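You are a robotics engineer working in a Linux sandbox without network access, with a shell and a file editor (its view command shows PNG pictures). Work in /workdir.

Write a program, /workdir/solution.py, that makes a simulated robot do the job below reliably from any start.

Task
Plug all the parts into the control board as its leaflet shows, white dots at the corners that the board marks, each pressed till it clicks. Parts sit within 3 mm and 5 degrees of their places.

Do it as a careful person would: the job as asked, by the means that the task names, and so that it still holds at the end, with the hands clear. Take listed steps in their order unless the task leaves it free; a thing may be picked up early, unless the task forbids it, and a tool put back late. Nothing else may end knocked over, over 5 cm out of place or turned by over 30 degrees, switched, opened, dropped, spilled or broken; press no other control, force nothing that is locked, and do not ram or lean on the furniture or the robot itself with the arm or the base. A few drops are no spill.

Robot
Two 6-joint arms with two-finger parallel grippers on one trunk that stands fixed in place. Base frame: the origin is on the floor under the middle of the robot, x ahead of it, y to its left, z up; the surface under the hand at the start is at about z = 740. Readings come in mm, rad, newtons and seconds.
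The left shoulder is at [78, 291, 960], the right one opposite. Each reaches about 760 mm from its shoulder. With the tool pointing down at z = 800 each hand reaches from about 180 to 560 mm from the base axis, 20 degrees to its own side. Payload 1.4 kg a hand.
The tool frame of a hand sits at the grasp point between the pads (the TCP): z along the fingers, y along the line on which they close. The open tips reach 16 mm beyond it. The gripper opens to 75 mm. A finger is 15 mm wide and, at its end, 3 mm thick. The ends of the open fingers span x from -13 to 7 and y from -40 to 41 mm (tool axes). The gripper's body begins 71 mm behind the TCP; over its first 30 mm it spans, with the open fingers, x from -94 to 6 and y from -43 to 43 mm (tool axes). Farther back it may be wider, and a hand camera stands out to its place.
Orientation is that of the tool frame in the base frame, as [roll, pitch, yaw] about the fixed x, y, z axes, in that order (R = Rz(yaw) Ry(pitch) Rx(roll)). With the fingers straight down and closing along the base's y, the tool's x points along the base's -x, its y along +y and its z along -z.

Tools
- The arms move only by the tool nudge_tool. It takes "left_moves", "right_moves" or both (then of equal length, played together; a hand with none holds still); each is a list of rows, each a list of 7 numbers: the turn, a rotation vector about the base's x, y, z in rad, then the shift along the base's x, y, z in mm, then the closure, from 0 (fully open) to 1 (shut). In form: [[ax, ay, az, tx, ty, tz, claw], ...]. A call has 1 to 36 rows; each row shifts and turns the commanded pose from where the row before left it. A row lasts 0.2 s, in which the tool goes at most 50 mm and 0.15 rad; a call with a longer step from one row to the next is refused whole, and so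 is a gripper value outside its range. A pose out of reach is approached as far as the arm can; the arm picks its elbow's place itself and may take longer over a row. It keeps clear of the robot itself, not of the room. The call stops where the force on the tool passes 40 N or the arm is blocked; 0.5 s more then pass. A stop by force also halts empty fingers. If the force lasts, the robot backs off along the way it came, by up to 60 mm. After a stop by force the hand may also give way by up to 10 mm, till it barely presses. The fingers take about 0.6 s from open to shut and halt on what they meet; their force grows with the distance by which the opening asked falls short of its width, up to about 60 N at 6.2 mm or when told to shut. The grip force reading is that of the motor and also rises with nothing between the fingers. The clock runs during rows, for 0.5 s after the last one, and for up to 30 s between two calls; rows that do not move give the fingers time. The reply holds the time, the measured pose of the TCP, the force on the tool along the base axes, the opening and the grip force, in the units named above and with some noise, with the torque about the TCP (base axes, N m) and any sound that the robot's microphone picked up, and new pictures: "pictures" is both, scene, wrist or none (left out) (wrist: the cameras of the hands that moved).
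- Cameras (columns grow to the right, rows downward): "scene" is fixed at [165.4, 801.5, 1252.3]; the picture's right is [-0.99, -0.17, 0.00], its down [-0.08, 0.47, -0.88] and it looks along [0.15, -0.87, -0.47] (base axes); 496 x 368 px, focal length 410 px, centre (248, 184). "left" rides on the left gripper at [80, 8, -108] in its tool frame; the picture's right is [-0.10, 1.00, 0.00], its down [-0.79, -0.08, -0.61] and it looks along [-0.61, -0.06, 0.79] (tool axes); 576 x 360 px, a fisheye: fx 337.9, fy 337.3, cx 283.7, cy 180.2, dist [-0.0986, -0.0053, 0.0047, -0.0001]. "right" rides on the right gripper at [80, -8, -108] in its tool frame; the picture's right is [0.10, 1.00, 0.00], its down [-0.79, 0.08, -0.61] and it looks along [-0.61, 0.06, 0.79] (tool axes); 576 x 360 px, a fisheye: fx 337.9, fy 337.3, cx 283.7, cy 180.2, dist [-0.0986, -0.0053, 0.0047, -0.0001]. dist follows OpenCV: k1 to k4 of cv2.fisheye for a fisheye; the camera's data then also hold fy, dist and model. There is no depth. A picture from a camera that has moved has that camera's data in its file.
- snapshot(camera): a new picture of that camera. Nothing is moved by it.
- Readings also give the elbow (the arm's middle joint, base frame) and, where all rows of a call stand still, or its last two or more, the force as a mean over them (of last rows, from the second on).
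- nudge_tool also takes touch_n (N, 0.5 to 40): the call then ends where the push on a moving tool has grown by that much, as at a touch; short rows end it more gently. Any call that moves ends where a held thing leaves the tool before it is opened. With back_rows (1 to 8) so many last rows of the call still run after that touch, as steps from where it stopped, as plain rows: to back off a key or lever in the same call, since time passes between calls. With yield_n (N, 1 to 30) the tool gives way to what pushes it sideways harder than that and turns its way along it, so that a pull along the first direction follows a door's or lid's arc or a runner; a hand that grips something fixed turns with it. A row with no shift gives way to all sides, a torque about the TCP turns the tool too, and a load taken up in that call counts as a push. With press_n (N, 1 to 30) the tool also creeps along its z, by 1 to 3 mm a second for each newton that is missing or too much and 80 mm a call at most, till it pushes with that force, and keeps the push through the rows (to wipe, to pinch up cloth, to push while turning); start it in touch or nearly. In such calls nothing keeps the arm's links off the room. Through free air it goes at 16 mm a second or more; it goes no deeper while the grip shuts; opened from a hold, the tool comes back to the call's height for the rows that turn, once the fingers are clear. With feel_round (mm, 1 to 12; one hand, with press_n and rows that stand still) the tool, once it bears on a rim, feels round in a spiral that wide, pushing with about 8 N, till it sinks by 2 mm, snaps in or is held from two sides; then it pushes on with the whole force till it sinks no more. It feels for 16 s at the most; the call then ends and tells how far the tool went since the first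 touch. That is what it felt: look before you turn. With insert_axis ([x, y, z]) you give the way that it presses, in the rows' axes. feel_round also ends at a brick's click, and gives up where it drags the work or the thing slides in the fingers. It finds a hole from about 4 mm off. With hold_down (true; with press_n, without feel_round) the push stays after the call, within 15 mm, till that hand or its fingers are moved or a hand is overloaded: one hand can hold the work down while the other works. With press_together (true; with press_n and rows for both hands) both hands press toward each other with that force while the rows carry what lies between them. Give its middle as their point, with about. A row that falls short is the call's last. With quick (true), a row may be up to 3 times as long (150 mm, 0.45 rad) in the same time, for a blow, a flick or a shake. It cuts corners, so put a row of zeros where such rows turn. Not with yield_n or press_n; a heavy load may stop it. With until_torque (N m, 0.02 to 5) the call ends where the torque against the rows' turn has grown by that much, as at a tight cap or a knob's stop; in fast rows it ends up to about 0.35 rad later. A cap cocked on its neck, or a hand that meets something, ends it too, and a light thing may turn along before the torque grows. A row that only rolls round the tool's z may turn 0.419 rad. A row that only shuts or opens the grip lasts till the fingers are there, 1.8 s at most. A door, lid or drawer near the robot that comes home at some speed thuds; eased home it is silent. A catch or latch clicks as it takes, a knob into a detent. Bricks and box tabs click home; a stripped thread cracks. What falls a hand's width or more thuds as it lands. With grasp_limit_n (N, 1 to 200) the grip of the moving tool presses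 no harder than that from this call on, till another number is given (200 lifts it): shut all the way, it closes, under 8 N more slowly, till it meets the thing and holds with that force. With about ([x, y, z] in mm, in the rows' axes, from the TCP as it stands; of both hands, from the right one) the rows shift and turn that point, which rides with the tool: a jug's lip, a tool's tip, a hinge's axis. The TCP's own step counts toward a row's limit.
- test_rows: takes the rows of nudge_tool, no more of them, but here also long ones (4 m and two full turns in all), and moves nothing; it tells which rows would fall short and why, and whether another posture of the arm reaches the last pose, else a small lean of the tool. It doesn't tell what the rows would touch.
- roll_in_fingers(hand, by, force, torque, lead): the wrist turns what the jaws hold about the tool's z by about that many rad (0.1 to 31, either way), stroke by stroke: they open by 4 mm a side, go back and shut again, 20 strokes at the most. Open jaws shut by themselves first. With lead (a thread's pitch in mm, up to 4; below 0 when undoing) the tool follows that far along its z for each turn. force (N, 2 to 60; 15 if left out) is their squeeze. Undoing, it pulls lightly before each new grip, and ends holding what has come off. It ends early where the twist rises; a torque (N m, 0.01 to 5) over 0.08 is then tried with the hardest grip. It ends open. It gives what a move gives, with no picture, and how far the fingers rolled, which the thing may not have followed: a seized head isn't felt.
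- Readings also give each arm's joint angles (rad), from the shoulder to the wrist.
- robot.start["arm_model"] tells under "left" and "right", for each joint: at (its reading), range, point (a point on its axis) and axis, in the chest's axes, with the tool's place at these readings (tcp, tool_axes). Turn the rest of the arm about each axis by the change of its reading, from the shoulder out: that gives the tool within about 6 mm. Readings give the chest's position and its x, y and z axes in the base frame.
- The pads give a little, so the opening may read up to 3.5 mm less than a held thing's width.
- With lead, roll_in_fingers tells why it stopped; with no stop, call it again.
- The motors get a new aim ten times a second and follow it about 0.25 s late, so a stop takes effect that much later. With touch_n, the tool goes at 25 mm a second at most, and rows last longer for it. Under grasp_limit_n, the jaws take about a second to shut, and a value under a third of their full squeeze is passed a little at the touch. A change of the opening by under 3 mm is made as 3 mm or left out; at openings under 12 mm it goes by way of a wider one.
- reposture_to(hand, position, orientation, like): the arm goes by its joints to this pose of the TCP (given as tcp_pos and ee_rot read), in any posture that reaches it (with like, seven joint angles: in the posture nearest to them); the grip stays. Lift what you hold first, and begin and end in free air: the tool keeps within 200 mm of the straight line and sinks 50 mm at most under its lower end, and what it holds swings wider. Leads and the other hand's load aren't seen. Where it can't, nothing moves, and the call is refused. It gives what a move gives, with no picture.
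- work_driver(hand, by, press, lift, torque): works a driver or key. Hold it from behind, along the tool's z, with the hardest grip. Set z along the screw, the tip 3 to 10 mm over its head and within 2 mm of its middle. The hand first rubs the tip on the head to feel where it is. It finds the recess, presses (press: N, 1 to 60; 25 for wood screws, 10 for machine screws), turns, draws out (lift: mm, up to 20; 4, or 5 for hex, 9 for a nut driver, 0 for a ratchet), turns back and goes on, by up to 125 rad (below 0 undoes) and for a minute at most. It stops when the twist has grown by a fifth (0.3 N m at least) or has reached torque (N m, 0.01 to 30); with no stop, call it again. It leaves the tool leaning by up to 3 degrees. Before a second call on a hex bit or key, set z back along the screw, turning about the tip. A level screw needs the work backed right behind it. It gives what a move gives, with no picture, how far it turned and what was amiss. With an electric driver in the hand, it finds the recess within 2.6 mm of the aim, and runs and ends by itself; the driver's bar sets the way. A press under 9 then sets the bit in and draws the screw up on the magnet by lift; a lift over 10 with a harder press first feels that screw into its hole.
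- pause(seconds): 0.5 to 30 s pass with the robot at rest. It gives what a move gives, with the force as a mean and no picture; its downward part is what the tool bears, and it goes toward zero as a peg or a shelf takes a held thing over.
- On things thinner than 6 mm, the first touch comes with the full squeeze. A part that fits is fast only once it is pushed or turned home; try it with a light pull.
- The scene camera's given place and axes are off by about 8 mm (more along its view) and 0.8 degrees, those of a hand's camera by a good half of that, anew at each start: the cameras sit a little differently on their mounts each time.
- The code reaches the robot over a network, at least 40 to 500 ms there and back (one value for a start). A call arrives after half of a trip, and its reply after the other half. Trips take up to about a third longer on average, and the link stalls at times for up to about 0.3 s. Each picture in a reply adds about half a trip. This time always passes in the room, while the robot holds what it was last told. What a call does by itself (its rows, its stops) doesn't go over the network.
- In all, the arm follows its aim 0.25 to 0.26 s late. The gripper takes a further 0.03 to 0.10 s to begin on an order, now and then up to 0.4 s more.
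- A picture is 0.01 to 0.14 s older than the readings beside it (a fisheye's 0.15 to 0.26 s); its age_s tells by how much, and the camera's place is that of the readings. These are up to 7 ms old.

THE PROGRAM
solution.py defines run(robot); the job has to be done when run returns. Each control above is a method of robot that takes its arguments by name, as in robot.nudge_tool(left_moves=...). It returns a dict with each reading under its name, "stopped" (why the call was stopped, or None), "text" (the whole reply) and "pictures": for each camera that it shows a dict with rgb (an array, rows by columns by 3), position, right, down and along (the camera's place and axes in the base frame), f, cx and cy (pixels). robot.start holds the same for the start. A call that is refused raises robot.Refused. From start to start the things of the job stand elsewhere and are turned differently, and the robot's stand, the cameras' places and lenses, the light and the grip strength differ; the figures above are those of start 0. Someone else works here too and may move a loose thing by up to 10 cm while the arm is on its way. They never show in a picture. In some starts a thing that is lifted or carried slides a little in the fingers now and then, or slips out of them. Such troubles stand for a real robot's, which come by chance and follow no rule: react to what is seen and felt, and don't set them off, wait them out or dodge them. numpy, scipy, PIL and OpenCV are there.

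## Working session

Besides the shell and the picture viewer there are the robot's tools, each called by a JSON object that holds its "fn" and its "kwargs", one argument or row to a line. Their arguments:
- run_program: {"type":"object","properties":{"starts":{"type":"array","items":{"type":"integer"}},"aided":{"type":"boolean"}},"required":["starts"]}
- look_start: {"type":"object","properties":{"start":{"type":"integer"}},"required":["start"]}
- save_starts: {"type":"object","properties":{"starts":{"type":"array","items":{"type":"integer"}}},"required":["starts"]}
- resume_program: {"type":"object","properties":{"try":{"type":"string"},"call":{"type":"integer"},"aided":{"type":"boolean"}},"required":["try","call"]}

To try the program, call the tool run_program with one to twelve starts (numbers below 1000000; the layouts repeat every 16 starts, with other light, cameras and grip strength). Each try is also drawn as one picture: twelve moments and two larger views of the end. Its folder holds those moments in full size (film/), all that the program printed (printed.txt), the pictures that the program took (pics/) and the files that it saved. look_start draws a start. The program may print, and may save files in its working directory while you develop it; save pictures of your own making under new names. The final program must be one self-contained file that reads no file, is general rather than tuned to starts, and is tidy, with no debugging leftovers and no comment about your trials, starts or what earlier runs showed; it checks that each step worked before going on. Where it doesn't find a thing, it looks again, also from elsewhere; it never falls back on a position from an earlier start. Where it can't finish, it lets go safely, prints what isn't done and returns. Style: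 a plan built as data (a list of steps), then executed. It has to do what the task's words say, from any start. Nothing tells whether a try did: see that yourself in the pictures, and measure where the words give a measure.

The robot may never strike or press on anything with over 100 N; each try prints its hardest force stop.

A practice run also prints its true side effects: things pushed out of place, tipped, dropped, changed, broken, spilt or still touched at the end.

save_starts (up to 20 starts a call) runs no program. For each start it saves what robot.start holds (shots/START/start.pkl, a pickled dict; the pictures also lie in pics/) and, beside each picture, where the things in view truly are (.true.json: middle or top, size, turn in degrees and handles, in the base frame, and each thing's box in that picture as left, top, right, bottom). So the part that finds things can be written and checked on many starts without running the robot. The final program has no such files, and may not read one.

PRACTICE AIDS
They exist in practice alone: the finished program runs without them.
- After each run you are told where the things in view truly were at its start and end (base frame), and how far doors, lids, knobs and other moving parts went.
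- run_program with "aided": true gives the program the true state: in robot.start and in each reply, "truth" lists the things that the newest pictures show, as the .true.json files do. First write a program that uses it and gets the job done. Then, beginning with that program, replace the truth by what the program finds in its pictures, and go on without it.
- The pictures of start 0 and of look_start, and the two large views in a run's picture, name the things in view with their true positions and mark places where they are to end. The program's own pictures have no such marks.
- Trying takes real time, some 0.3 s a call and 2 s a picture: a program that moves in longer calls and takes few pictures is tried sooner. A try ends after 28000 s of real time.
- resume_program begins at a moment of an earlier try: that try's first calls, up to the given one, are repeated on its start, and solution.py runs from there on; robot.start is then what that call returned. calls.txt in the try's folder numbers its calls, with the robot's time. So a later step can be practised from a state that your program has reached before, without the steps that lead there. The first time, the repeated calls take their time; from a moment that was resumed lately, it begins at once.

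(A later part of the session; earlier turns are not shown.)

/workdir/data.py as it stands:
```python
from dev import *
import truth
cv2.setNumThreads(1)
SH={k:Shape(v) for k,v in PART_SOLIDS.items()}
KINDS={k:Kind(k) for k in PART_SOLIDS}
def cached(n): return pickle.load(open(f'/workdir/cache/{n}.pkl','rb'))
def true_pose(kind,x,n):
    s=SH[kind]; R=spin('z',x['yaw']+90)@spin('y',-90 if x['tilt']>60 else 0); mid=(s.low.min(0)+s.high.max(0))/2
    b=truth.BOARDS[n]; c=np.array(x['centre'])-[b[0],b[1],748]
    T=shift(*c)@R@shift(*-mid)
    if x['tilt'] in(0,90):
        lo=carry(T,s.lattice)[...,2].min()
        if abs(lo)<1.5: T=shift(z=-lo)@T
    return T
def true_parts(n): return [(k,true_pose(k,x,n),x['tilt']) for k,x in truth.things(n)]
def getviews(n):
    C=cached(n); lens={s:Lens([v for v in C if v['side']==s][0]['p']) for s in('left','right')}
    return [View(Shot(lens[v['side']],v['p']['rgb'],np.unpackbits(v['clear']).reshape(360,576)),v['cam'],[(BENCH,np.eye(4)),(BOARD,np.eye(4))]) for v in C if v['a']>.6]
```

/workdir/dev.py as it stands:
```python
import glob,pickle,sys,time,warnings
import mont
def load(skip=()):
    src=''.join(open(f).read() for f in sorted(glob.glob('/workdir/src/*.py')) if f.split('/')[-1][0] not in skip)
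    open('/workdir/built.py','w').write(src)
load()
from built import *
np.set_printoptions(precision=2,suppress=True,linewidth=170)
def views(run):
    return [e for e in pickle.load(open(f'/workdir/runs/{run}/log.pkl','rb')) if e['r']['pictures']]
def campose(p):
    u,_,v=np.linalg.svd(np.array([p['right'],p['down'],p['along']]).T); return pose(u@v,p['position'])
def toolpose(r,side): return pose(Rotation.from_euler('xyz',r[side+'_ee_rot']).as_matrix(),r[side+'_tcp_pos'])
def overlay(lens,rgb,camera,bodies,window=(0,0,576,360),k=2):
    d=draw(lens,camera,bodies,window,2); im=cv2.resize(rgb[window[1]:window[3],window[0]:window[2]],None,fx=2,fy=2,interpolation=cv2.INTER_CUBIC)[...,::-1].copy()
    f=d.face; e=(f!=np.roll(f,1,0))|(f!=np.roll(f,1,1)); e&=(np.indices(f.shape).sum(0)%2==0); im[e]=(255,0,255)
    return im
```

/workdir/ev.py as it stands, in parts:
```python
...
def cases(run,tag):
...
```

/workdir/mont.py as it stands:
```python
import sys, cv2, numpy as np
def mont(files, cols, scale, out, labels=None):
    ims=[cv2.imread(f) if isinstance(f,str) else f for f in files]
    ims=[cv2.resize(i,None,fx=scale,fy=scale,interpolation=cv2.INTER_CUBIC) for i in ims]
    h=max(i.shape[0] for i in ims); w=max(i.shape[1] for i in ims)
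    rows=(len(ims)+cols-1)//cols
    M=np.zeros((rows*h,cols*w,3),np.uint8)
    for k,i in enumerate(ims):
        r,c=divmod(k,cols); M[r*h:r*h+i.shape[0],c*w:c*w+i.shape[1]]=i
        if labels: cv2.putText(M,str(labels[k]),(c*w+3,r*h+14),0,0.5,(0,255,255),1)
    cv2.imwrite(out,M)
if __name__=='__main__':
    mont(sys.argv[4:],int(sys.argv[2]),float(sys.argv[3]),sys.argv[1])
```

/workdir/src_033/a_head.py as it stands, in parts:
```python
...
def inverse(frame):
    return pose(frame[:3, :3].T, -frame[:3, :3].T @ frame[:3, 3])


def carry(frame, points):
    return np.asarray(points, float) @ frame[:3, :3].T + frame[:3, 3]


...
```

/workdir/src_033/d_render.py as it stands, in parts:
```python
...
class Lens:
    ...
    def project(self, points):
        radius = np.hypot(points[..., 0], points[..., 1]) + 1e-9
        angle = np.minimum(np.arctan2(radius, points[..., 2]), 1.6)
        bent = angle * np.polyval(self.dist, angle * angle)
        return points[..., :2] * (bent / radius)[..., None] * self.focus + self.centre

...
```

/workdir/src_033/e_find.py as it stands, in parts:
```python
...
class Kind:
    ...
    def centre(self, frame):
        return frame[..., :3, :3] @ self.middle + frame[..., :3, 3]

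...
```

```bash
cd /workdir; grep -nE "TROUBLE|STOPPED|SEARCH|CLIPPED|ASTRAY|NOROOM|RAKE|gone|DONE" runs/034_start73/trace.txt | cut -c1-140 | head -70; cat tr.py
```

```text
5:4 15s c3 DONE find where the hands' cameras sit
66:20 95s c43 DONE find the board and the parts
68:20 95s c44 DONE bring forward the parts that lie behind the board
98:36 165s c50 DONE plug the processor into CPU
177:74 328s c91 DONE plug the driver into DRV A
261:115 476s c115 DONE plug the driver into DRV B
292:131 529s c120 STOPPED stopped in row 4 (left hand): the arm was blocked; the commanded pose is now the measured one
308:142 549s c121 STOPPED stopped in row 4 (left hand): the arm was blocked; the commanded pose is now the measured one
312:145 554s c121 DONE plug the regulator into 5 V
346:164 605s c127 DONE plug the receiver into RX
376:180 649s c134 STOPPED stopped in row 4 (right hand): the arm was blocked; the commanded pose is now the measured one
380:183 654s c134 DONE plug the relay into K1
440:211 739s c144 STOPPED stopped in row 4 (left hand): the arm was blocked; the commanded pose is now the measured one
442:213 742s c144 STOPPED stopped in row 7 (left hand): the arm was blocked; the commanded pose is now the measured one
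446:216 748s c144 DONE plug the relay into K2
529:255 879s c161 DONE plug the grey terminal into SENSORS
581:280 959s c174 DONE plug the orange terminal into POWER
637:306 1049s c189 STOPPED stopped in row 4 (left hand): the arm was blocked; the commanded pose is now the measured one
652:316 1067s c191 STOPPED stopped in row 4 (left hand): the arm was blocked; the commanded pose is now the measured one
654:318 1070s c191 STOPPED stopped in row 7 (left hand): the arm was blocked; the commanded pose is now the measured one
656:320 1073s c191 STOPPED stopped in row 8 (left hand): the arm was blocked; the commanded pose is now the measured one
658:322 1076s c191 STOPPED stopped in row 8 (left hand): the arm was blocked; the commanded pose is now the measured one
667:325 1082s c192 TROUBLE the part did not click home
680:331 1102s c198 SEARCH green terminal 1
692:334 1123s c205 gone red fuse [-190.56 35.58 1.08]
693:334 1123s c205 gone orange fuse [-117.30 -50.81 4.32]
694:334 1123s c205 gone green fuse [-177.92 -54.16 4.27]
777:374 1279s c241 STOPPED stopped in row 4 (left hand): the arm was blocked; the commanded pose is now the measured one
779:376 1282s c241 STOPPED stopped in row 6 (left hand): the arm was blocked; the commanded pose is now the measured one
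797:392 1306s c243 STOPPED stopped in row 4 (left hand): the arm was blocked; the commanded pose is now the measured one
802:394 1310s c243 TROUBLE the part did not click home
848:424 1379s c254 STOPPED stopped in row 4 (left hand): the arm was blocked; the commanded pose is now the measured one
865:438 1401s c255 STOPPED stopped in row 4 (left hand): the arm was blocked; the commanded pose is now the measured one
867:440 1404s c255 STOPPED stopped in row 6 (left hand): the arm was blocked; the commanded pose is now the measured one
872:442 1408s c256 TROUBLE the part did not click home
911:466 1476s c266 STOPPED stopped in row 4 (right hand): the arm was blocked; the commanded pose is now the measured one
913:468 1478s c266 STOPPED stopped in row 7 (right hand): the arm was blocked; the commanded pose is now the measured one
931:483 1502s c268 STOPPED stopped in row 4 (right hand): the arm was blocked; the commanded pose is now the measured one
933:485 1505s c268 STOPPED stopped in row 7 (right hand): the arm was blocked; the commanded pose is now the measured one
938:487 1508s c268 TROUBLE the part did not click home
947:492 1523s c269 TROUBLE the part is not in yet
953:493 1530s c273 SEARCH green terminal 1
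966:498 1562s c278 gone green terminal [-210.51 180.36 5.58]
967:498 1562s c278 gone red fuse [-153.43 156.46 7.44]
975:499 1571s c285 SEARCH green terminal 2
1020:513 1652s c303 gone green terminal [-140.35 79.08 23.94]
1021:513 1652s c303 gone red fuse [-153.04 152.11 10.78]
1029:514 1668s c316 SEARCH green terminal 3
1086:530 1769s c345 SEARCH green terminal 4
1098:533 1794s c353 gone red fuse [-126.98 127.58 18.42]
1105:534 1802s c358 SEARCH green terminal 5
1150:548 1884s c377 gone red fuse [-151.17 127.22 9.75]
1157:549 1896s c385 SEARCH green terminal 2
1202:563 1977s c404 gone red fuse [-100.43 107.95 7.07]
1213:565 1996s c417 SEARCH green terminal 6
1270:583 2112s c451 SEARCH green terminal 3
1321:597 2192s c476 TROUBLE the part is not in yet
1327:598 2216s c491 SEARCH green terminal 4
1338:601 2237s c497 gone red fuse [-155.71 155.72 19.77]
1345:602 2249s c504 SEARCH green terminal 5
1390:616 2328s c523 gone red fuse [-174.33 25.11 9.91]
1397:618 2346s c533 SEARCH green terminal 6
1452:633 2443s c565 SEARCH green terminal 7
1465:637 2472s c571 gone red fuse [-153.67 158.25 22.06]
1466:637 2472s c571 gone orange fuse [-174.95 121.80 13.00]
1467:637 2472s c571 gone green fuse [-125.87 140.39 20.45]
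1480:639 2498s c588 SEARCH green terminal 7
1491:642 2524s c594 gone red fuse [-153.41 150.86 14.90]
1502:644 2546s c607 SEARCH green terminal 8
1547:658 2628s c626 gone red fuse [-152.79 154.75 12.68]
import sys,re
run,a,b=sys.argv[1],int(sys.argv[2]),int(sys.argv[3]); pat=sys.argv[4] if len(sys.argv)>4 else '.'
import glob
for l in open(glob.glob(f'runs/{run}*/trace.txt')[0]):
    m=re.match(r'(\d+) (\d+)s c\d+ (.*)',l)
    if m and a<=int(m[1])<=b and re.search(pat,m[3]) and not m[3].startswith(('travel','CHECKP')): print(m[1],re.sub(r'(\d\.\d)\d',r'\1',m[3]) if not m[3].startswith(('grip','hover','insp','held','look')) else m[3][:150])
```

View /workdir/runs/034_start73/film.png

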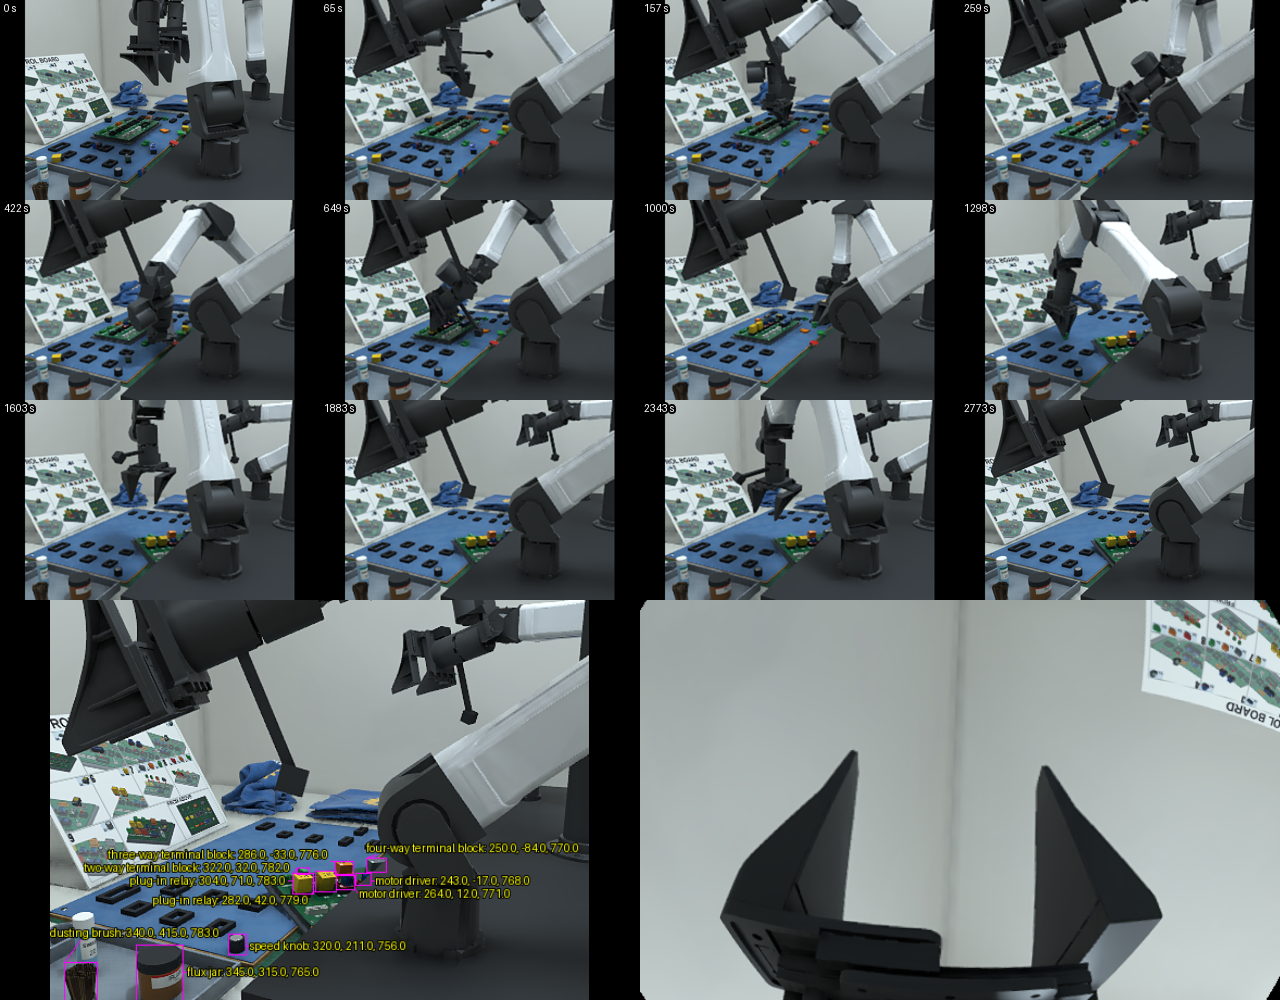

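```bash
cd /workdir; python3 tr.py 034_start73 281 335 | cut -c1-200; grep -n "def insert" -A45 src/j_move.py | grep -n "dev"; cat cl.py; cat sh2.py | head -30
```

```text
281 miss r False 3 [0.2 0.4 -0.6 0.4 -0.0 0.3] [28.5 -5.3 9.6 -8.0 -18.7 -83.2]
281 look right 0.83 [0.92 0.44] [0.14 0.75 0.50]
281 inspect green terminal 0.61 0.87 [1.33 0.85] True
281 PLAN green terminal right False 8.9 y 50.0 -40.0 0 [19.7 0.0 21.9] [-114.2 90.3 7.5]
282 miss r False 3 [0.1 -0.2 0.4 -0.4 -0.0 0.0] [-5.5 -23.1 55.3 -69.4 26.3 -45.9]
282 look right 0.78 [1.63 0.34] [0.11 0.22 0.48]
282 hover 0.61 0.85 [-0.00 0.00 -0.39 0.01 -0.02 0.00]
283 miss r False 2 [0.1 0.3 -0.4 0.4 -0.0 -0.0] [-0.2 7.3 0.1 -7.3 -0.3 0.2]
283 down [0.9 1.1 1.7]
284 miss r False 2 [0.1 -0.0 0.1 -0.1 -0.3 -0.0] [-0.4 0.0 0.0 0.0 0.7 0.0]
284 down [1.3 -0.4 1.0]
285 miss r False 2 [0.0 0.0 0.0 -0.0 -0.0 -0.1] [0.0 0.0 0.0 0.0 0.0 0.2]
285 down [1.2 -0.2 1.1]
286 closed 14.0 15.2
286 look right 0.76 [0.80 0.50] [-0.31 -0.38 0.95]
286 held True 0.71 0.75 [-0.17 0.02 0.17 0.56 0.51 0.06]
287 miss r True 0 [0.0 0.0 -0.1 -0.3 -0.0 -0.0] [-0.0 -6.8 -0.7 7.5 0.0 -0.0]
288 miss r False 3 [0.0 0.1 -0.1 0.0 0.0 0.1] [-45.5 0.1 16.5 21.4 17.7 122.9]
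288 look right 0.87 [3.19 0.79] [-0.20 0.41 0.36]
288 grip 0 [0.77 0.76 0.72] [62.69 60.64 61.25 88.90] 0.00 [0.20 -0.20 -0.10 -0.20 -0.10] [-3.20 0.80 -0.20 -0.60 -2.00] [-7.20 1.70 -0.60 -1.80 1.10]
289 miss r True 2 [-0.0 -0.0 -0.7 1.2 1.0 -0.2] [-0.0 6.7 -0.5 -6.5 -0.3 0.1]
289 put [1.1 0.1 0.3 1.4 1.9 1.3]
291 miss r True 0 [-0.1 0.4 -0.3 -0.5 0.1 -0.0] [-0.0 -9.1 0.1 8.9 0.0 -0.0]
292 miss r False 2 [-0.3 -0.0 0.1 -0.6 -0.2 -0.0] [-14.6 -81.6 6.3 10.9 -42.7 -98.8]
293 miss l False 3 [-0.1 0.3 -0.0 0.5 0.1 -0.1] [-78.8 110.6 -86.6 19.4 -6.6 1.2]
293 look left 0.79 [1.35 0.07] [-0.14 -0.09 1.32]
293 inspect green terminal 0.52 0.76 [4.05 4.09] True
293 PLAN green terminal left True 1.8 y 30.0 30.0 0 [-3.2 0.0 27.9] [-129.8 -107.5 11.2]
294 miss l False 3 [-0.1 -0.0 0.2 -0.2 0.1 -0.0] [3.2 0.0 0.3 1.1 -20.4 40.3]
294 look left 0.78 [0.74 0.17] [-0.14 0.16 0.94]
294 hover 0.60 0.79 [-0.00 -0.00 -1.74 0.43 -0.19 -0.01]
295 miss l False 2 [-0.0 -0.3 0.5 -0.3 0.0 0.2] [0.5 3.4 1.4 -4.2 -0.8 1.9]
295 down [-0.0 -0.2 -0.9]
296 closed 14.0 15.2
296 look left 0.75 [0.98 0.05] [0.01 -0.32 0.86]
296 held True 0.59 0.65 [0.00 -0.00 -0.08 -0.31 -1.12 0.03]
297 miss l True 0 [-0.0 -0.0 0.8 -0.6 0.0 -0.0] [0.0 -2.8 -2.8 5.7 -0.0 0.0]
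298 miss l False 3 [0.4 -0.1 0.3 -0.3 -0.2 0.2] [21.4 -7.5 12.5 -7.8 37.6 -73.8]
298 look left 0.75 [0.60 0.17] [-0.14 -0.02 0.75]
298 grip 2 [0.77 0.83 0.86] [101.13 64.06 64.00 95.11] 0.00 [-0.00 0.00 0.10 -0.10 0.10] [-0.10 -6.00 1.80 -0.10 -0.80] [-0.00 14.30 -1.20 -0.00 1.80]
299 miss l False 2 [-0.0 -0.4 -0.2 0.5 0.0 -0.3] [-3.5 -5.2 19.8 -26.5 9.2 1.6]
300 miss l False 2 [0.0 0.2 0.0 -0.1 -0.0 -0.0] [0.0 0.3 0.0 0.0 -0.4 0.0]
300 above [0 0] [-0.3 0.5 0.3 -0.1 0.7 10.0]
301 miss l True 2 [0.0 -0.8 -0.0 0.9 0.2 -0.0] [0.0 1.1 0.0 -1.0 -0.2 0.3]
301 entered [-0.0 0.5 0.1 0.0 1.4 8.0]
302 leaned [0.0 0.7 0.0 -0.5 1.2 7.6]
304 pressed 14 4.0 False [0.5 -0.4 11.7]
306 STOPPED stopped in row 4 (left hand): the arm was blocked; the commanded pose is now the measured one
306 pressed 21 7.9 False [0.0 0.5 3.3]
307 after [0.0 0.4 0.0 -0.2 0.6 9.4]
308 miss l True 0 [0.0 0.2 0.1 -0.9 0.0 -0.0] [0.0 -2.5 -1.2 3.7 -0.0 0.0]
308 pulled [-0.2 -0.0 0.0 1.8 -0.2 29.7]
309 miss l False 3 [0.0 -0.2 0.0 -0.6 -0.0 0.3] [-0.1 0.5 0.6 -1.0 0.2 0.0]
309 look left 0.74 [1.09 0.35] [-0.33 0.23 0.78]
309 grip 0 [0.81 0.81 0.86] [164.29 198.24 168.88 246.33] 0.00 [0.00 -0.30 -0.10 -0.00 -0.40] [0.00 -5.30 1.10 0.00 -1.10] [0.00 10.30 1.30 -0.00 -2.10]
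310 miss l False 2 [0.0 -0.0 0.0 0.0 -0.1 -0.0] [0.0 1.8 0.3 -0.9 -0.4 0.0]
310 above [0 0] [-0.0 0.1 0.0 -0.5 0.2 10.5]
311 miss l True 2 [-0.0 -0.8 -0.0 1.0 0.1 -0.0] [0.0 1.2 0.0 -1.1 0.0 0.0]
311 entered [0.1 0.2 0.1 -0.9 0.9 7.9]
312 leaned [0.2 0.4 0.0 -2.2 0.4 7.1]
314 pressed 14 3.8 False [0.7 -0.9 11.1]
316 STOPPED stopped in row 4 (left hand): the arm was blocked; the commanded pose is now the measured one
316 pressed 21 3.0 False [-0.5 0.5 1.6]
318 STOPPED stopped in row 7 (left hand): the arm was blocked; the commanded pose is now the measured one
318 pressed 27 1.6 False [0.5 -0.3 0.5]
320 STOPPED stopped in row 8 (left hand): the arm was blocked; the commanded pose is now the measured one
320 pressed 32 1.4 False [0.2 0.9 2.2]
322 STOPPED stopped in row 8 (left hand): the arm was blocked; the commanded pose is now the measured one
322 pressed 32 0.7 False [0.1 1.0 1.8]
323 after [-0.4 0.4 0.4 -4.0 0.9 2.7]
324 miss l True 0 [-0.0 2.4 -0.2 -0.2 -0.0 -0.9] [0.0 -2.6 -1.0 3.7 -0.0 0.0]
324 pulled [0.0 2.0 1.1 -8.1 3.0 4.4]
325 miss l False 3 [-0.2 1.6 -0.1 3.4 0.1 -2.4] [0.1 -1.5 -0.8 -0.0 0.2 1.8]
325 look left 0.53 [1.94 0.36] [0.99 -5.14 2.32]
325 grip 2 [0.65 0.79 0.89] [131.45 77.09 72.91 124.22] 0.00 [0.00 0.00 0.10 -0.00 0.40] [-0.10 7.90 -1.20 -0.10 1.70] [-0.30 13.40 0.00 -0.00 1.40]
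325 TROUBLE the part did not click home
326 miss l True 0 [0.1 3.1 0.9 -0.6 -0.3 -1.9] [0.0 -3.8 -2.2 6.1 -0.0 0.0]
327 miss l False 3 [0.3 -0.6 -0.2 0.4 1.4 -1.8] [-5.8 -23.4 36.8 -14.6 -23.7 32.8]
327 look left 0.50 [1.27 0.31] [1.00 -5.08 2.79]
327 grip 2 [0.44 0.30 0.57] [280.29 282.02 261.95 285.57] 0.00 [-0.10 -0.10 -0.10 0.00 -0.10] [1.70 2.00 -1.00 0.70 -0.50] [-13.70 -16.20 0.80 -0.70 -2.10
328 miss l True 2 [0.6 -3.5 -0.8 3.7 1.8 -0.8] [-0.6 3.7 8.7 -18.4 -1.5 1.8]
328 put [0.1 -1.3 2.2 9.2 3.8 17.1]
330 miss l True 0 [0.1 -0.1 -0.2 -0.6 -0.3 0.9] [0.0 -6.9 -2.0 9.0 -0.0 0.0]
331 miss l False 3 [0.2 -0.0 -0.9 0.6 -0.8 1.3] [-0.5 25.1 -45.3 54.4 -3.1 13.8]
331 look left 0.40 [1.20 0.25] [1.16 -5.46 2.14]
331 inspect green terminal 0.16 0.14 [18.57 154.71] True
331 SEARCH green terminal 1
332 miss l False 3 [-0.0 -0.2 0.0 0.3 -0.1 1.2] [3.5 -14.0 0.5 16.7 -2.1 52.3]
332 look left 0.38 [1.96 0.25] [1.17 -4.67 2.19]
332 look left 0.36 [4.51 0.68] [1.06 -3.32 1.44]
333 miss l False 3 [0.1 0.6 -0.4 -0.0 -0.0 0.5] [-1.1 -3.4 5.0 -4.8 4.7 -72.6]
333 look left 0.48 [1.99 0.19] [1.08 -4.68 2.57]
334 miss l False 3 [0.1 -0.0 -0.1 -0.0 0.2 0.2] [-2.8 1.4 -2.8 4.5 4.2 -72.9]
334 look left 0.45 [1.20 0.15] [1.14 -4.44 1.77]
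334 look left 0.45 [1.16 0.16] [1.15 -4.50 1.76]
334 gone red fuse [-190.5 35.5 1.0]
334 gone orange fuse [-117.3 -50.8 4.3]
334 gone green fuse [-177.9 -54.1 4.2]
334 found green terminal [0.1 [-210.5 180.3 5.5] [-1.0 -0.0 -0.0]]
334 found red fuse [0.0 [-153.4 156.4 7.4] [0.9 -0.0 0.4]]
334 found orange fuse [0.4 [-175.9 28.5 14.0] [-0.7 -0.3 0.5]]
334 found green fuse [0.3 [-105.0 110.0 15.4] [0.9 -0.1 0.1]]
335 miss l False 2 [-1.3 0.1 -0.1 -0.0 1.0 -0.2] [64.2 -79.0 57.6 -45.4 1.2 72.9]
14:173-    def offset():  # dev
15:174-        return twist_between(over(), hand.tool() @ part.grip) / np.repeat([DEG, 1], 3)  # dev
26:185-        trace("above", (x, y), offset())  # dev
28:187-        trace("entered", offset())  # dev
30:189-        trace("leaned", offset())  # dev
33:192-        trace("after", offset())  # dev
38:197-        trace("pulled", offset())  # dev
import sys,pickle,glob,numpy as np
def calls(run):
    f=open(glob.glob(f'runs/{run}*/calls.pkl')[0],'rb'); out=[]
    while True:
        try: out.append(pickle.load(f))
        except EOFError: return out
if __name__=='__main__':
    C=calls(sys.argv[1]); np.set_printoptions(precision=1,suppress=True,linewidth=200)
    for n in range(int(sys.argv[2]),int(sys.argv[3])+1):
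        name,k,r=C[n]; s='left' if 'left_moves' in k else 'right'; m=np.array(k[s+'_moves'])
        print(n,s[0],len(m),'cmd',m[:,3:6].sum(0),np.degrees(m[:,:3].sum(0)),'pos',np.array(r[s+'_tcp_pos']),'F',np.array(r[s+'_wrist_force']),'T',np.array(r[s+'_ft_torque'])*10,r[s+'_finger_gap'],r.get('heard') or '')
from ev import *
import sys,mont
from dev import overlay
import os; H=int(os.environ.get("H",40))
A=[];B=[];L=[]
for a in sys.argv[2:]:
    run,m=a.split(':')
    for n,kind,frame,bodies,d in cases(run,sys.argv[1]):
        if n!=int(m): continue
        u=np.clip(d['lens'].project(carry(inverse(d['cam']),kind.centre(frame))).astype(int),H,[576-H,360-H]); w=(u[0]-H,u[1]-H,u[0]+H,u[1]+H); rgb=d['p']['rgb']
        B.append(np.ascontiguousarray(overlay(d['lens'],rgb,d['cam'],bodies+[(kind.shape,frame)],w)[::-1,::-1]))
        A.append(np.ascontiguousarray(cv2.resize((255*(rgb[w[1]:w[3],w[0]:w[2],::-1]/255)**.7).astype(np.uint8),None,fx=2,fy=2,interpolation=cv2.INTER_CUBIC)[::-1,::-1])); L.append(a[-6:])
mont.mont(A+B,len(A),56/H,'v/a.png',L*2)
```

```bash
cd /workdir; python3 cl.py 034_start73 296 330 | cut -c1-190; ls runs/034_start73/keep | sed -n '/029[3-9]/p;/03[0-3]/p' | tr '\n' ' '; python3 show.py 034_start73 294 296 298 309 325 -w 45 -s 1.4
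```

```text
296 l 4 cmd [ 0. -0.  0.] [-0. -0.  0.] pos [ 333.9 -179.   784. ] F [-0.2  0.9  1. ] T [0.5 0.1 0.3] 14.0 
297 l 6 cmd [ 5.3 -7.9 68.7] [-2.3 -2.1  0.4] pos [ 332.7 -177.7  815.7] F [ 0.   0.2 -1.5] T [-0.3 -0.4 -0.3] 14.0 
298 l 19 cmd [167.3 202.9 -29.4] [  3.9   0.9 104. ] pos [507.3  16.5 822.3] F [0.9 0.4 0.8] T [ 0.2  0.2 -0.4] 14.0 
299 l 10 cmd [-1.1 -8.4 10.8] [ -1.2 -16.6  -0.8] pos [502.6  12.2 811.9] F [ 0.8 -1.5 -1. ] T [ 0.   0.4 -0.2] 14.0 
300 l 4 cmd [ -5.7   0.5 -23.1] [ 0.2  3.1 -0.4] pos [501.2  12.2 806.6] F [-1.8  2.6  1.8] T [ 0.   0.  -0.1] 14.0 
301 l 6 cmd [ 2.3 -1.4 -7.6] [ 0.  -0.4 -0.7] pos [501.5  12.8 804.6] F [-4.2  2.2  4.9] T [0.7 0.3 0.7] 14.0 
302 l 4 cmd [-19.8  12.8 -15.6] [3.  4.1 0.1] pos [500.9  12.5 804.2] F [-0.6 -0.7  6.8] T [0.4 0.4 0.4] 14.0 
0293_inspect.pkl 0294_hover.pkl 0296_held.pkl 0298_grip.pkl 0309_grip.pkl 0325_grip.pkl 0327_grip.pkl 0331_inspect.pkl 0336_inspect.pkl 0337_hover.pkl 0339_held.pkl Traceback (most recent call last):
  File "/workdir/cl.py", line 11, in <module>
    print(n,s[0],len(m),'cmd',m[:,3:6].sum(0),np.degrees(m[:,:3].sum(0)),'pos',np.array(r[s+'_tcp_pos']),'F',np.array(r[s+'_wrist_force']),'T',np.array(r[s+'_ft_torque'])*10,r[s+'_finger_gap'],r.get('heard') or '')
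                                                                                        ~^^^^^^^^^^^^^^
KeyError: 'left_tcp_pos'
```

View /workdir/v/a.png

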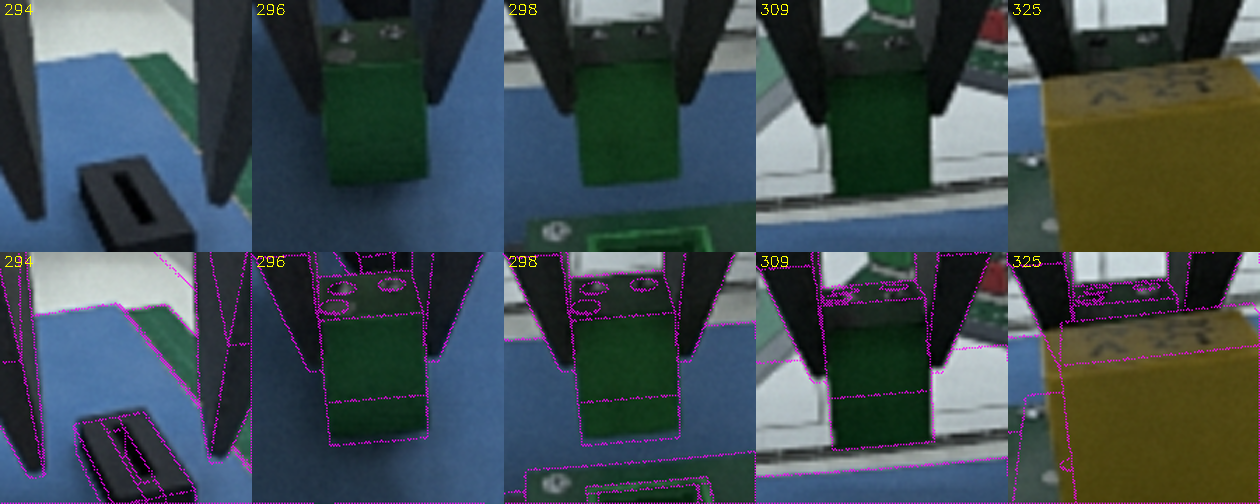

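```bash
cd /workdir; cat t33.py; cat ev.py | head -40; grep -n "def check_grip" -A32 src/j_move.py | grep "dev"; grep -n "def press_home" -A14 src/j_move.py | grep dev; for r in runs/032_* runs/034_*; do echo $r; grep -E " grip [12] " $r/trace.txt | awk '$1<325 || "'$r'" !~ /73/' | cut -c1-190; done
```

```text
# accepted slides and what followed
import glob,re,sys,pickle,numpy as np
for f in sorted(glob.glob('runs/02[37]_*/trace.txt')+glob.glob('runs/03[2-9]_*/trace.txt')):
    L=open(f).read().splitlines(); name=''
    for i,l in enumerate(L):
        w=l.replace('[',' ').replace(']',' ').split()
        if len(w)<5: continue
        if w[3]=='PLAN': k=w[5] in('fuse','terminal'); name=w[4][:3]+(w[5][0] if k else ' '); pitch=float(w[10+k]); fin=w[6+k]
        if w[3]=='grip' and w[4]!='0':
            v=list(map(float,w[5:])); b=int(w[4]); tw=v[8+5*b:13+5*b]
            nxt=''
            for m in L[i+1:i+60]:
                u=m.replace('[',' ').replace(']',' ').split()
                if u[3]=='pressed' and u[6]=='True': nxt='!'
                if u[3] in('after','put'): nxt+=f' {u[3]} {float(u[9]):.1f}'; break
            print(f[5:16],w[0],name,f'p{pitch:.0f}',b,f'e {v[0]:.2f}>{v[b]:.2f} f {v[3]:.0f}>{v[3+b]:.0f}',tw,nxt)
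from data import *
from show import loadkeep
from types import SimpleNamespace as NS
def shot_of(d,held=None):
    h=Hand.__new__(Hand); h.lens=d['lens']; h.mount=d['mount']; h.gap=d['gap']; h.side=d['side']; h.reply={'pictures':{d['side']:d['p']}}; h.load=None
    return h.shots()[0]
def cases(run,tag):
    for l in open(f'runs/{run}/trace.txt'):
        w=l.split()
        if w[3]=='inspect': name=' '.join(w[4:6]) if w[5] in('terminal','fuse') else w[4]
        if w[3]==tag:
            d=loadkeep(run,f'{w[0]}_{tag}')
            c=[i for i,p in enumerate(d['parts']) if p[0]==name and p[1] is not None and not p[3]]
            held=[i for i in c if d['parts'][i][2] is not None]
            i=held[0] if held else min(c,key=lambda i:np.linalg.norm(d['lens'].project(carry(inverse(d['cam']),d['parts'][i][1][:3,3]))-(284,90 if tag=='inspect' else 180)))
            bodies=[(BENCH,np.eye(4)),(BOARD,d.get('board',np.eye(4)))]+[(SH[k],f) for j,(k,f,g,_) in enumerate(d['parts']) if f is not None and j!=i]
            yield int(w[0]),KINDS[name],d['tool']@d['parts'][i][2] if held else d['parts'][i][1],bodies,d
99-    trace("grip", best, edges, flaws, hand.gap - hand.held_gap, *[(twist_between(tool @ part.grip @ shift(*kind.middle), frame @ shift(*kind.middle)) / np.repeat([DEG, 1], 3))[[0, 1, 3, 4, 5]].round(1) for frame in frames[:3]])  # dev
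100-    keep("grip", hand, shop, frames)  # dev
151-            trace("NOROOM", force)  # dev
154-        trace("pressed", force, height(), hand.clicked, hand.reply[hand.side + "_wrist_force"])  # dev
runs/032_start48
277 833s c223 grip 1 [0.72 0.87 0.75] [164.82 156.34 209.92 164.82] 0.00 [0.50 -0.10 -0.00 -0.20 0.20] [2.40 -0.40 -0.10 -0.50 0.30] [13.40 -3.10 0.60 1.80 -0.10]
438 1372s c314 grip 2 [0.59 0.76 0.77] [211.31 188.80 184.03 163.17] 0.00 [-0.10 -0.00 0.00 0.10 0.00] [-14.30 -0.20 0.10 -0.40 1.80] [-16.50 -0.30 0.00 0.30 1.10]
476 1500s c335 grip 2 [0.73 0.81 0.82] [204.02 181.50 178.27 172.40] 0.00 [-0.10 -0.00 0.00 0.10 0.00] [-13.50 0.10 0.00 -0.40 1.40] [-14.50 0.00 0.10 0.40 0.50]
643 2055s c446 grip 2 [0.79 0.81 0.88] [155.26 141.90 137.49 155.26] -0.40 [0.30 -0.40 -0.20 -0.30 -0.10] [-3.80 6.40 -1.40 -0.50 -3.80] [0.40 -1.20 -0.40 0.10 -4.60]
runs/032_start51
90 372s c111 grip 2 [0.39 0.52 0.68] [174.52 145.84 148.58 246.14] 0.00 [-0.20 -0.20 0.00 0.00 -0.00] [-7.80 -7.90 0.40 -0.30 1.30] [-12.20 -12.30 -0.70 0.80 4.10]
99 401s c120 grip 1 [0.33 0.56 0.59] [166.00 159.52 161.57 284.65] 0.00 [-0.00 -0.40 0.00 0.00 0.10] [0.10 -7.00 -0.20 -0.00 1.70] [0.10 -7.90 -1.00 -0.00 2.70]
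111 436s c129 grip 2 [0.38 0.60 0.63] [171.60 161.45 161.75 285.02] 0.00 [-0.10 -0.30 0.20 0.00 0.10] [-5.70 -5.90 0.90 -0.80 0.60] [-6.00 -6.50 0.10 0.00 2.00]
121 468s c136 grip 1 [0.64 0.87 0.49] [173.60 135.64 200.62 278.34] 0.00 [0.40 -0.10 -0.20 -0.30 -0.00] [6.10 -0.10 -0.20 -0.10 -2.00] [-19.00 -0.10 -0.10 -2.40 -7.10]
443 1288s c247 grip 2 [0.63 0.93 0.94] [158.00 131.96 131.28 152.28] 0.00 [-0.40 -0.20 -0.10 0.10 0.10] [-13.50 -7.80 0.70 -1.10 -1.20] [-13.30 -7.60 1.10 -2.00 -0.80]
553 1602s c281 grip 2 [0.34 0.78 0.82] [233.21 134.66 133.56 233.21] 0.00 [0.50 0.10 -0.10 0.20 0.50] [-1.20 -0.40 -0.10 0.40 1.60] [-2.10 -0.60 -0.30 1.10 1.60]
runs/032_start54
40 204s c73 grip 1 [0.30 0.87 0.92] [187.28 164.78 201.18 183.13] 0.00 [0.40 -0.30 0.00 -0.00 -0.10] [3.90 -3.70 0.10 0.10 0.60] [9.20 -8.80 0.20 0.10 -0.70]
314 935s c176 grip 1 [0.52 0.68 0.67] [92.29 66.71 66.56 163.16] 0.00 [-0.00 0.40 0.20 -0.00 0.10] [-0.00 2.30 -0.30 -0.00 2.10] [-0.10 2.00 -0.90 -0.00 3.20]
485 1427s c235 grip 1 [0.70 0.83 0.86] [188.37 160.10 239.96 258.06] 0.00 [0.10 0.30 0.10 -0.00 -0.00] [0.10 2.80 1.70 0.00 -0.60] [0.10 15.90 0.10 -0.00 1.10]
517 1523s c245 grip 2 [0.49 0.53 0.61] [153.32 148.19 147.14 179.33] 0.00 [-0.20 -0.00 -0.00 0.20 0.10] [2.20 -0.10 -0.00 0.60 0.70] [-0.70 -0.00 -0.10 1.70 -2.80]
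runs/032_start58
136 546s c129 grip 1 [0.50 0.78 0.45] [187.65 150.61 216.77 312.50] 0.00 [0.60 -1.00 -0.70 -0.40 -0.10] [-0.30 0.30 -1.10 -0.60 -2.50] [-11.90 20.30 -1.10 -0.60 -4.60]
338 1162s c207 grip 1 [0.72 0.82 0.77] [234.39 148.52 168.51 208.66] 0.00 [-0.30 0.40 0.10 -0.00 -0.10] [-0.30 13.80 -0.10 -0.10 0.80] [-0.50 21.40 -5.00 0.00 3.50]
467 1482s c245 grip 2 [0.62 0.72 0.76] [190.21 164.08 159.88 145.17] 0.00 [-0.10 -0.10 0.00 -0.00 -0.00] [-8.00 -7.90 0.30 -0.30 1.10] [-11.90 -11.70 1.40 -1.50 3.30]
509 1623s c267 grip 2 [0.36 0.84 0.93] [210.86 173.44 162.04 193.69] 0.00 [-0.30 -0.20 -0.10 0.10 0.20] [-6.40 -6.20 0.20 -0.20 0.90] [-15.80 -15.50 -0.20 0.10 -1.80]
runs/032_start59
68 276s c81 grip 1 [0.56 0.85 0.85] [221.99 109.99 108.93 269.99] 0.00 [-0.10 -0.10 -0.20 -0.10 -0.10] [-6.60 11.80 -1.10 -0.80 -4.50] [-7.00 12.20 -1.50 -1.00 -3.30]
98 354s c96 grip 2 [0.67 0.78 0.78] [228.90 199.15 196.12 285.25] 0.00 [0.30 -0.10 -0.00 -0.20 0.60] [4.40 -2.60 -0.00 -0.50 1.70] [4.80 -2.70 -0.50 -1.40 1.60]
196 779s c177 grip 1 [0.68 0.76 0.76] [81.35 67.86 68.41 163.88] 0.00 [0.10 -0.40 -0.20 -0.20 -0.00] [1.80 -6.40 0.20 -0.20 -1.80] [1.60 -6.50 0.00 -0.40 -0.70]
494 1623s c305 grip 2 [0.57 0.65 0.65] [141.66 131.91 133.29 165.33] 0.00 [-0.30 -0.00 0.00 0.10 0.00] [-5.00 -0.00 0.00 -0.60 0.10] [-6.00 0.10 0.00 0.00 -6.30]
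540 1700s c313 grip 2 [0.49 0.64 0.66] [133.65 120.75 120.61 156.04] 0.00 [-0.40 -0.10 -0.00 0.10 0.00] [-7.40 0.00 0.00 -0.90 -0.40] [-8.20 0.10 0.10 -0.50 -3.90]
588 1780s c319 grip 2 [0.50 0.62 0.66] [123.54 113.73 113.96 149.51] 0.00 [-0.40 -0.10 -0.00 0.10 0.00] [-6.80 0.00 -0.00 -0.80 -0.30] [-7.70 0.00 -0.00 -0.20 -5.80]
655 1885s c328 grip 2 [0.49 0.62 0.64] [141.42 131.01 132.42 166.13] 0.00 [-0.30 -0.10 -0.00 0.10 0.00] [-6.20 -0.10 -0.00 -0.80 -0.10] [-7.30 -0.00 -0.00 -0.00 -6.30]
830 2297s c372 grip 2 [0.76 0.87 0.87] [139.75 115.53 114.73 139.75] 0.00 [-0.00 0.00 0.00 0.00 -0.10] [0.00 0.10 -0.10 0.00 -6.40] [-2.30 4.00 -0.60 -0.30 -6.60]
runs/034_start72
308 955s c182 grip 2 [0.67 0.67 0.79] [143.85 144.07 130.96 176.36] 0.00 [-0.00 -0.10 -0.00 -0.10 -0.00] [-0.00 -0.70 -0.10 -0.10 0.10] [-0.40 32.50 -4.60 -0.20 6.20]
runs/034_start73
55 274s c84 grip 2 [0.35 0.49 0.50] [160.59 143.67 144.21 230.20] 0.00 [-0.10 0.30 0.10 0.30 -0.00] [1.70 1.10 0.10 0.40 -6.00] [4.80 3.20 0.20 0.40 -4.20]
82 374s c103 grip 1 [0.66 0.80 0.80] [148.58 114.88 115.77 184.32] 0.00 [-0.10 -0.40 0.10 0.10 -0.00] [2.10 -7.60 0.50 0.30 -0.90] [2.40 -9.00 0.10 0.20 -2.20]
226 785s c150 grip 2 [0.56 0.83 0.86] [388.33 335.19 326.21 348.35] 0.00 [-0.40 0.00 -0.00 0.10 0.10] [-7.30 -1.70 -0.00 0.20 0.80] [-9.20 -2.10 0.30 -1.10 1.90]
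298 1035s c189 grip 2 [0.77 0.83 0.86] [101.13 64.06 64.00 95.11] 0.00 [-0.00 0.00 0.10 -0.10 0.10] [-0.10 -6.00 1.80 -0.10 -0.80] [-0.00 14.30 -1.20 -0.00 1.80]
runs/034_start76
358 1232s c257 grip 2 [0.67 0.75 0.76] [194.57 164.91 157.98 146.85] 0.00 [-0.10 -0.10 0.00 0.00 -0.00] [-10.20 -5.90 0.30 -0.40 1.20] [-15.30 -8.80 1.30 -1.90 3.70]
runs/034_start77
31 154s c53 grip 2 [0.31 0.47 0.80] [438.64 383.25 236.70 389.99] 0.00 [-0.70 0.10 0.00 0.10 0.10] [-4.70 0.10 0.10 -0.30 0.90] [0.50 0.30 0.10 1.90 4.40]
runs/034_start78
157 542s c143 grip 1 [0.67 0.77 0.77] [111.29 94.86 94.92 178.24] 0.00 [-0.20 -0.10 -0.10 -0.10 -0.10] [-3.70 1.90 -0.40 -0.80 -0.20] [-3.80 1.80 -0.30 -0.60 -0.50]
168 586s c149 grip 2 [0.26 0.79 0.83] [117.13 80.54 67.08 177.56] 0.00 [0.20 -0.00 -0.00 -0.20 -0.00] [3.50 0.30 0.10 -1.30 -4.10] [9.70 0.20 -0.00 -1.70 1.50]
263 861s c193 grip 2 [0.56 0.68 0.73] [222.73 207.16 200.89 201.70] 0.00 [-0.10 -0.00 -0.00 0.10 0.00] [-9.20 -5.30 0.10 -0.10 0.70] [-17.30 -10.00 2.00 -3.20 5.60]
```

```bash
cd /workdir; python3 t33.py | grep -E "^03" | cut -c1-140; for r in runs/032_* runs/034_*; do echo $r $(grep -c " grip " $r/trace.txt) $(grep -E "TROUBLE|SEARCH|CLIPPED|ASTRAY|NOROOM|RAKE|gone" $r/trace.txt | grep -v 034_start73| cut -d' ' -f1,4-9 | head -14| tr '\n' ';' | cut -c1-420); done
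```

```text
032_start48 277 rel  p25 1 e 0.72>0.87 f 165>156 [2.4, -0.4, -0.1, -0.5, 0.3]  put 0.4
032_start48 438 gret p5 2 e 0.59>0.77 f 211>184 [-16.5, -0.3, 0.0, 0.3, 1.1]  put 2.2
032_start48 476 gret p5 2 e 0.73>0.82 f 204>178 [-14.5, 0.0, 0.1, 0.4, 0.5]  put 1.2
032_start48 643 kno  p-35 2 e 0.79>0.88 f 155>137 [0.4, -1.2, -0.4, 0.1, -4.6] ! after -0.6
032_start51 90 dri  p10 2 e 0.39>0.68 f 175>149 [-12.2, -12.3, -0.7, 0.8, 4.1]  put 7.5
032_start51 99 dri  p10 1 e 0.33>0.56 f 166>160 [0.1, -7.0, -0.2, -0.0, 1.7]  put 0.9
032_start51 111 dri  p10 2 e 0.38>0.63 f 172>162 [-6.0, -6.5, 0.1, 0.0, 2.0]  put 1.9
032_start51 121 dri  p-35 1 e 0.64>0.87 f 174>136 [6.1, -0.1, -0.2, -0.1, -2.0] ! after -0.7
032_start51 443 gret p40 2 e 0.63>0.94 f 158>131 [-13.3, -7.6, 1.1, -2.0, -0.8]  put 3.8
032_start51 553 gref p35 2 e 0.34>0.82 f 233>134 [-2.1, -0.6, -0.3, 1.1, 1.6]  put 0.2
032_start54 40 gret p40 1 e 0.30>0.87 f 187>165 [3.9, -3.7, 0.1, 0.1, 0.6]  put 1.5
032_start54 314 reg  p-5 1 e 0.52>0.68 f 92>67 [-0.0, 2.3, -0.3, -0.0, 2.1]  put 2.9
032_start54 485 orat p30 1 e 0.70>0.83 f 188>160 [0.1, 2.8, 1.7, 0.0, -0.6] ! after -0.0
032_start54 517 gret p-15 2 e 0.49>0.61 f 153>147 [-0.7, -0.0, -0.1, 1.7, -2.8]  after -3.7
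032_start58 136 dri  p-40 1 e 0.50>0.78 f 188>151 [-0.3, 0.3, -1.1, -0.6, -2.5]  put -0.9
032_start58 338 gret p30 1 e 0.72>0.82 f 234>149 [-0.3, 13.8, -0.1, -0.1, 0.8]  after 9.8
032_start58 467 gret p5 2 e 0.62>0.76 f 190>160 [-11.9, -11.7, 1.4, -1.5, 3.3]  put 6.4
032_start58 509 gret p30 2 e 0.36>0.93 f 211>162 [-15.8, -15.5, -0.2, 0.1, -1.8]  put 5.7
032_start59 68 dri  p-15 1 e 0.56>0.85 f 222>110 [-6.6, 11.8, -1.1, -0.8, -4.5]  put -2.0
032_start59 98 dri  p40 2 e 0.67>0.78 f 229>196 [4.8, -2.7, -0.5, -1.4, 1.6]  put 0.8
032_start59 196 reg  p-40 1 e 0.68>0.76 f 81>68 [1.8, -6.4, 0.2, -0.2, -1.8]  put 2.6
032_start59 494 gret p-25 2 e 0.57>0.65 f 142>133 [-6.0, 0.1, 0.0, 0.0, -6.3]  after 1.1
032_start59 540 gret p-25 2 e 0.49>0.66 f 134>121 [-8.2, 0.1, 0.1, -0.5, -3.9]  after 3.8
032_start59 588 gret p-25 2 e 0.50>0.66 f 124>114 [-7.7, 0.0, -0.0, -0.2, -5.8]  after -1.6
032_start59 655 gret p-25 2 e 0.49>0.64 f 141>132 [-7.3, -0.0, -0.0, -0.0, -6.3]  after 0.6
032_start59 830 kno  p-35 2 e 0.76>0.87 f 140>115 [-2.3, 4.0, -0.6, -0.3, -6.6] ! after 0.6
034_start72 308 gret p20 2 e 0.67>0.79 f 144>131 [-0.4, 32.5, -4.6, -0.2, 6.2]  after 11.8
034_start73 55 dri  p-35 2 e 0.35>0.50 f 161>144 [4.8, 3.2, 0.2, 0.4, -4.2]  put 3.4
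034_start73 82 dri  p-15 1 e 0.66>0.80 f 149>115 [2.1, -7.6, 0.5, 0.3, -0.9]  put -0.8
034_start73 226 gret p25 2 e 0.56>0.86 f 388>326 [-9.2, -2.1, 0.3, -1.1, 1.9]  put 3.1
034_start73 298 gret p30 2 e 0.77>0.86 f 101>64 [-0.0, 14.3, -1.2, -0.0, 1.8]  after 9.4
034_start73 325 gret p30 2 e 0.65>0.89 f 131>73 [-0.3, 13.4, 0.0, -0.0, 1.4]  put 17.1
034_start73 327 gret p30 2 e 0.44>0.57 f 280>262 [-13.7, -16.2, 0.8, -0.7, -2.1]  put 17.1
034_start76 358 gret p5 2 e 0.67>0.76 f 195>158 [-15.3, -8.8, 1.3, -1.9, 3.7]  put 7.5
034_start77 31 pro  p45 2 e 0.31>0.80 f 439>237 [0.5, 0.3, 0.1, 1.9, 4.4] ! after 1.4
034_start78 157 reg  p-0 1 e 0.67>0.77 f 111>95 [-3.7, 1.9, -0.4, -0.8, -0.2]  put -0.6
034_start78 168 reg  p-40 2 e 0.26>0.83 f 117>67 [9.7, 0.2, -0.0, -1.7, 1.5]  put 1.4
034_start78 263 gret p5 2 e 0.56>0.73 f 223>201 [-17.3, -10.0, 2.0, -3.2, 5.6]  put 10.1
runs/032_start48 43 62 TROUBLE the part did not click;94 TROUBLE the fingers did not grip;324 TROUBLE the fingers did not grip;326 SEARCH grey terminal 1;330 SEARCH grey terminal 2;346 SEARCH grey terminal 3;
runs/032_start51 40 21 RAKE relay left [148.34 214.35 7.80];29 RAKE processor right [116.79 66.79 9.40];79 TROUBLE the fingers did not get;82 TROUBLE the part is no longer;
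runs/032_start54 42 21 RAKE orange terminal right [177.73 -245.03;27 SEARCH orange terminal 1;46 RAKE red fuse right [128.31 -21.13;53 RAKE red fuse right [98.47 -38.45;272 TROUBLE the part did not click;285 TROUBLE the fingers did not grip;287 SEARCH regulator 1;293 SEARCH regulator 2;578 TROUBLE the fingers did not grip;
runs/032_start58 43 21 RAKE green terminal right [138.53 -268.57;28 RAKE receiver right [127.11 4.20 10.15];42 TROUBLE the fingers did not grip;48 TROUBLE the fingers did not grip;54 TROUBLE the fingers did not grip;68 RAKE driver left [112.52 120.15 8.50];76 RAKE regulator right [130.31 75.48 9.50];84 RAKE regulator right [104.48 62.16 9.50];403 TROUBLE the part did not click;
runs/032_start59 44 21 RAKE orange terminal right [174.39 -276.21;133 SEARCH regulator 1;138 SEARCH regulator 2;153 SEARCH regulator 3;169 SEARCH regulator 4;174 SEARCH regulator 5;348 RAKE orange terminal right [170.99 -280.13;355 RAKE orange terminal right [170.47 -276.96;362 RAKE orange terminal right [172.65 -278.22;369 RAKE orange terminal right [174.60 -283.18;376 RAKE orange terminal right [177.28 -285.37;383 RAKE orange terminal
runs/034_start72 45 427 TROUBLE the part did not click;
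runs/034_start73 34 325 TROUBLE the part did not click;331 SEARCH green terminal 1;334 gone red fuse [-190.56 35.58 1.08];334 gone orange fuse [-117.30 -50.81 4.32];334 gone green fuse [-177.92 -54.16 4.27];394 TROUBLE the part did not click;442 TROUBLE the part did not click;487 TROUBLE the part did not click;492 TROUBLE the part is not in;493 SEARCH green terminal 1;498 gone green terminal [-210.51 180.36 5.58];498 gone red fuse [-153
runs/034_start76 35 142 SEARCH regulator 1;
runs/034_start77 37
runs/034_start78 33 58 TROUBLE the part did not click;398 TROUBLE the part is no longer;402 SEARCH red fuse 1;
```

```bash
cd /workdir; cat > sh3.py <<'E'
"""sh3.py run:n:k ... crops of grip checks: plain, firm, frame k"""
from ev import *
import sys,mont,os
from dev import overlay
H=int(os.environ.get("H",36)); A=[];B=[];C=[];L=[]
for a in sys.argv[1:]:
    run,m,k=a.split(':'); run=run.replace('_','_start')
    for n,kind,frame,bodies,d in cases(run,'grip'):
        if n!=int(m): continue
        u=np.clip(d['lens'].project(carry(inverse(d['cam']),kind.centre(frame))).astype(int),H,[576-H,360-H]); w=(u[0]-H,u[1]-H,u[0]+H,u[1]+H); rgb=(255*(d['p']['rgb']/255)**.65).astype(np.uint8)
        for X,f in ((B,d['extra'][0]),(C,d['extra'][int(k)])): X.append(np.ascontiguousarray(overlay(d['lens'],rgb,d['cam'],bodies+[(kind.shape,f)],w)[::-1,::-1]))
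        A.append(np.ascontiguousarray(cv2.resize(rgb[w[1]:w[3],w[0]:w[2],::-1],None,fx=2,fy=2,interpolation=cv2.INTER_CUBIC)[::-1,::-1])); L.append(a[-8:])
mont.mont(A+B+C,len(A),52/H,'v/a.png',L*3)
E
H=34 python3 sh3.py 034_72:308:2 034_73:298:2 032_58:338:1 034_76:358:2 034_78:263:2 032_48:438:2 034_73:226:2
```

```text
(no output)
```

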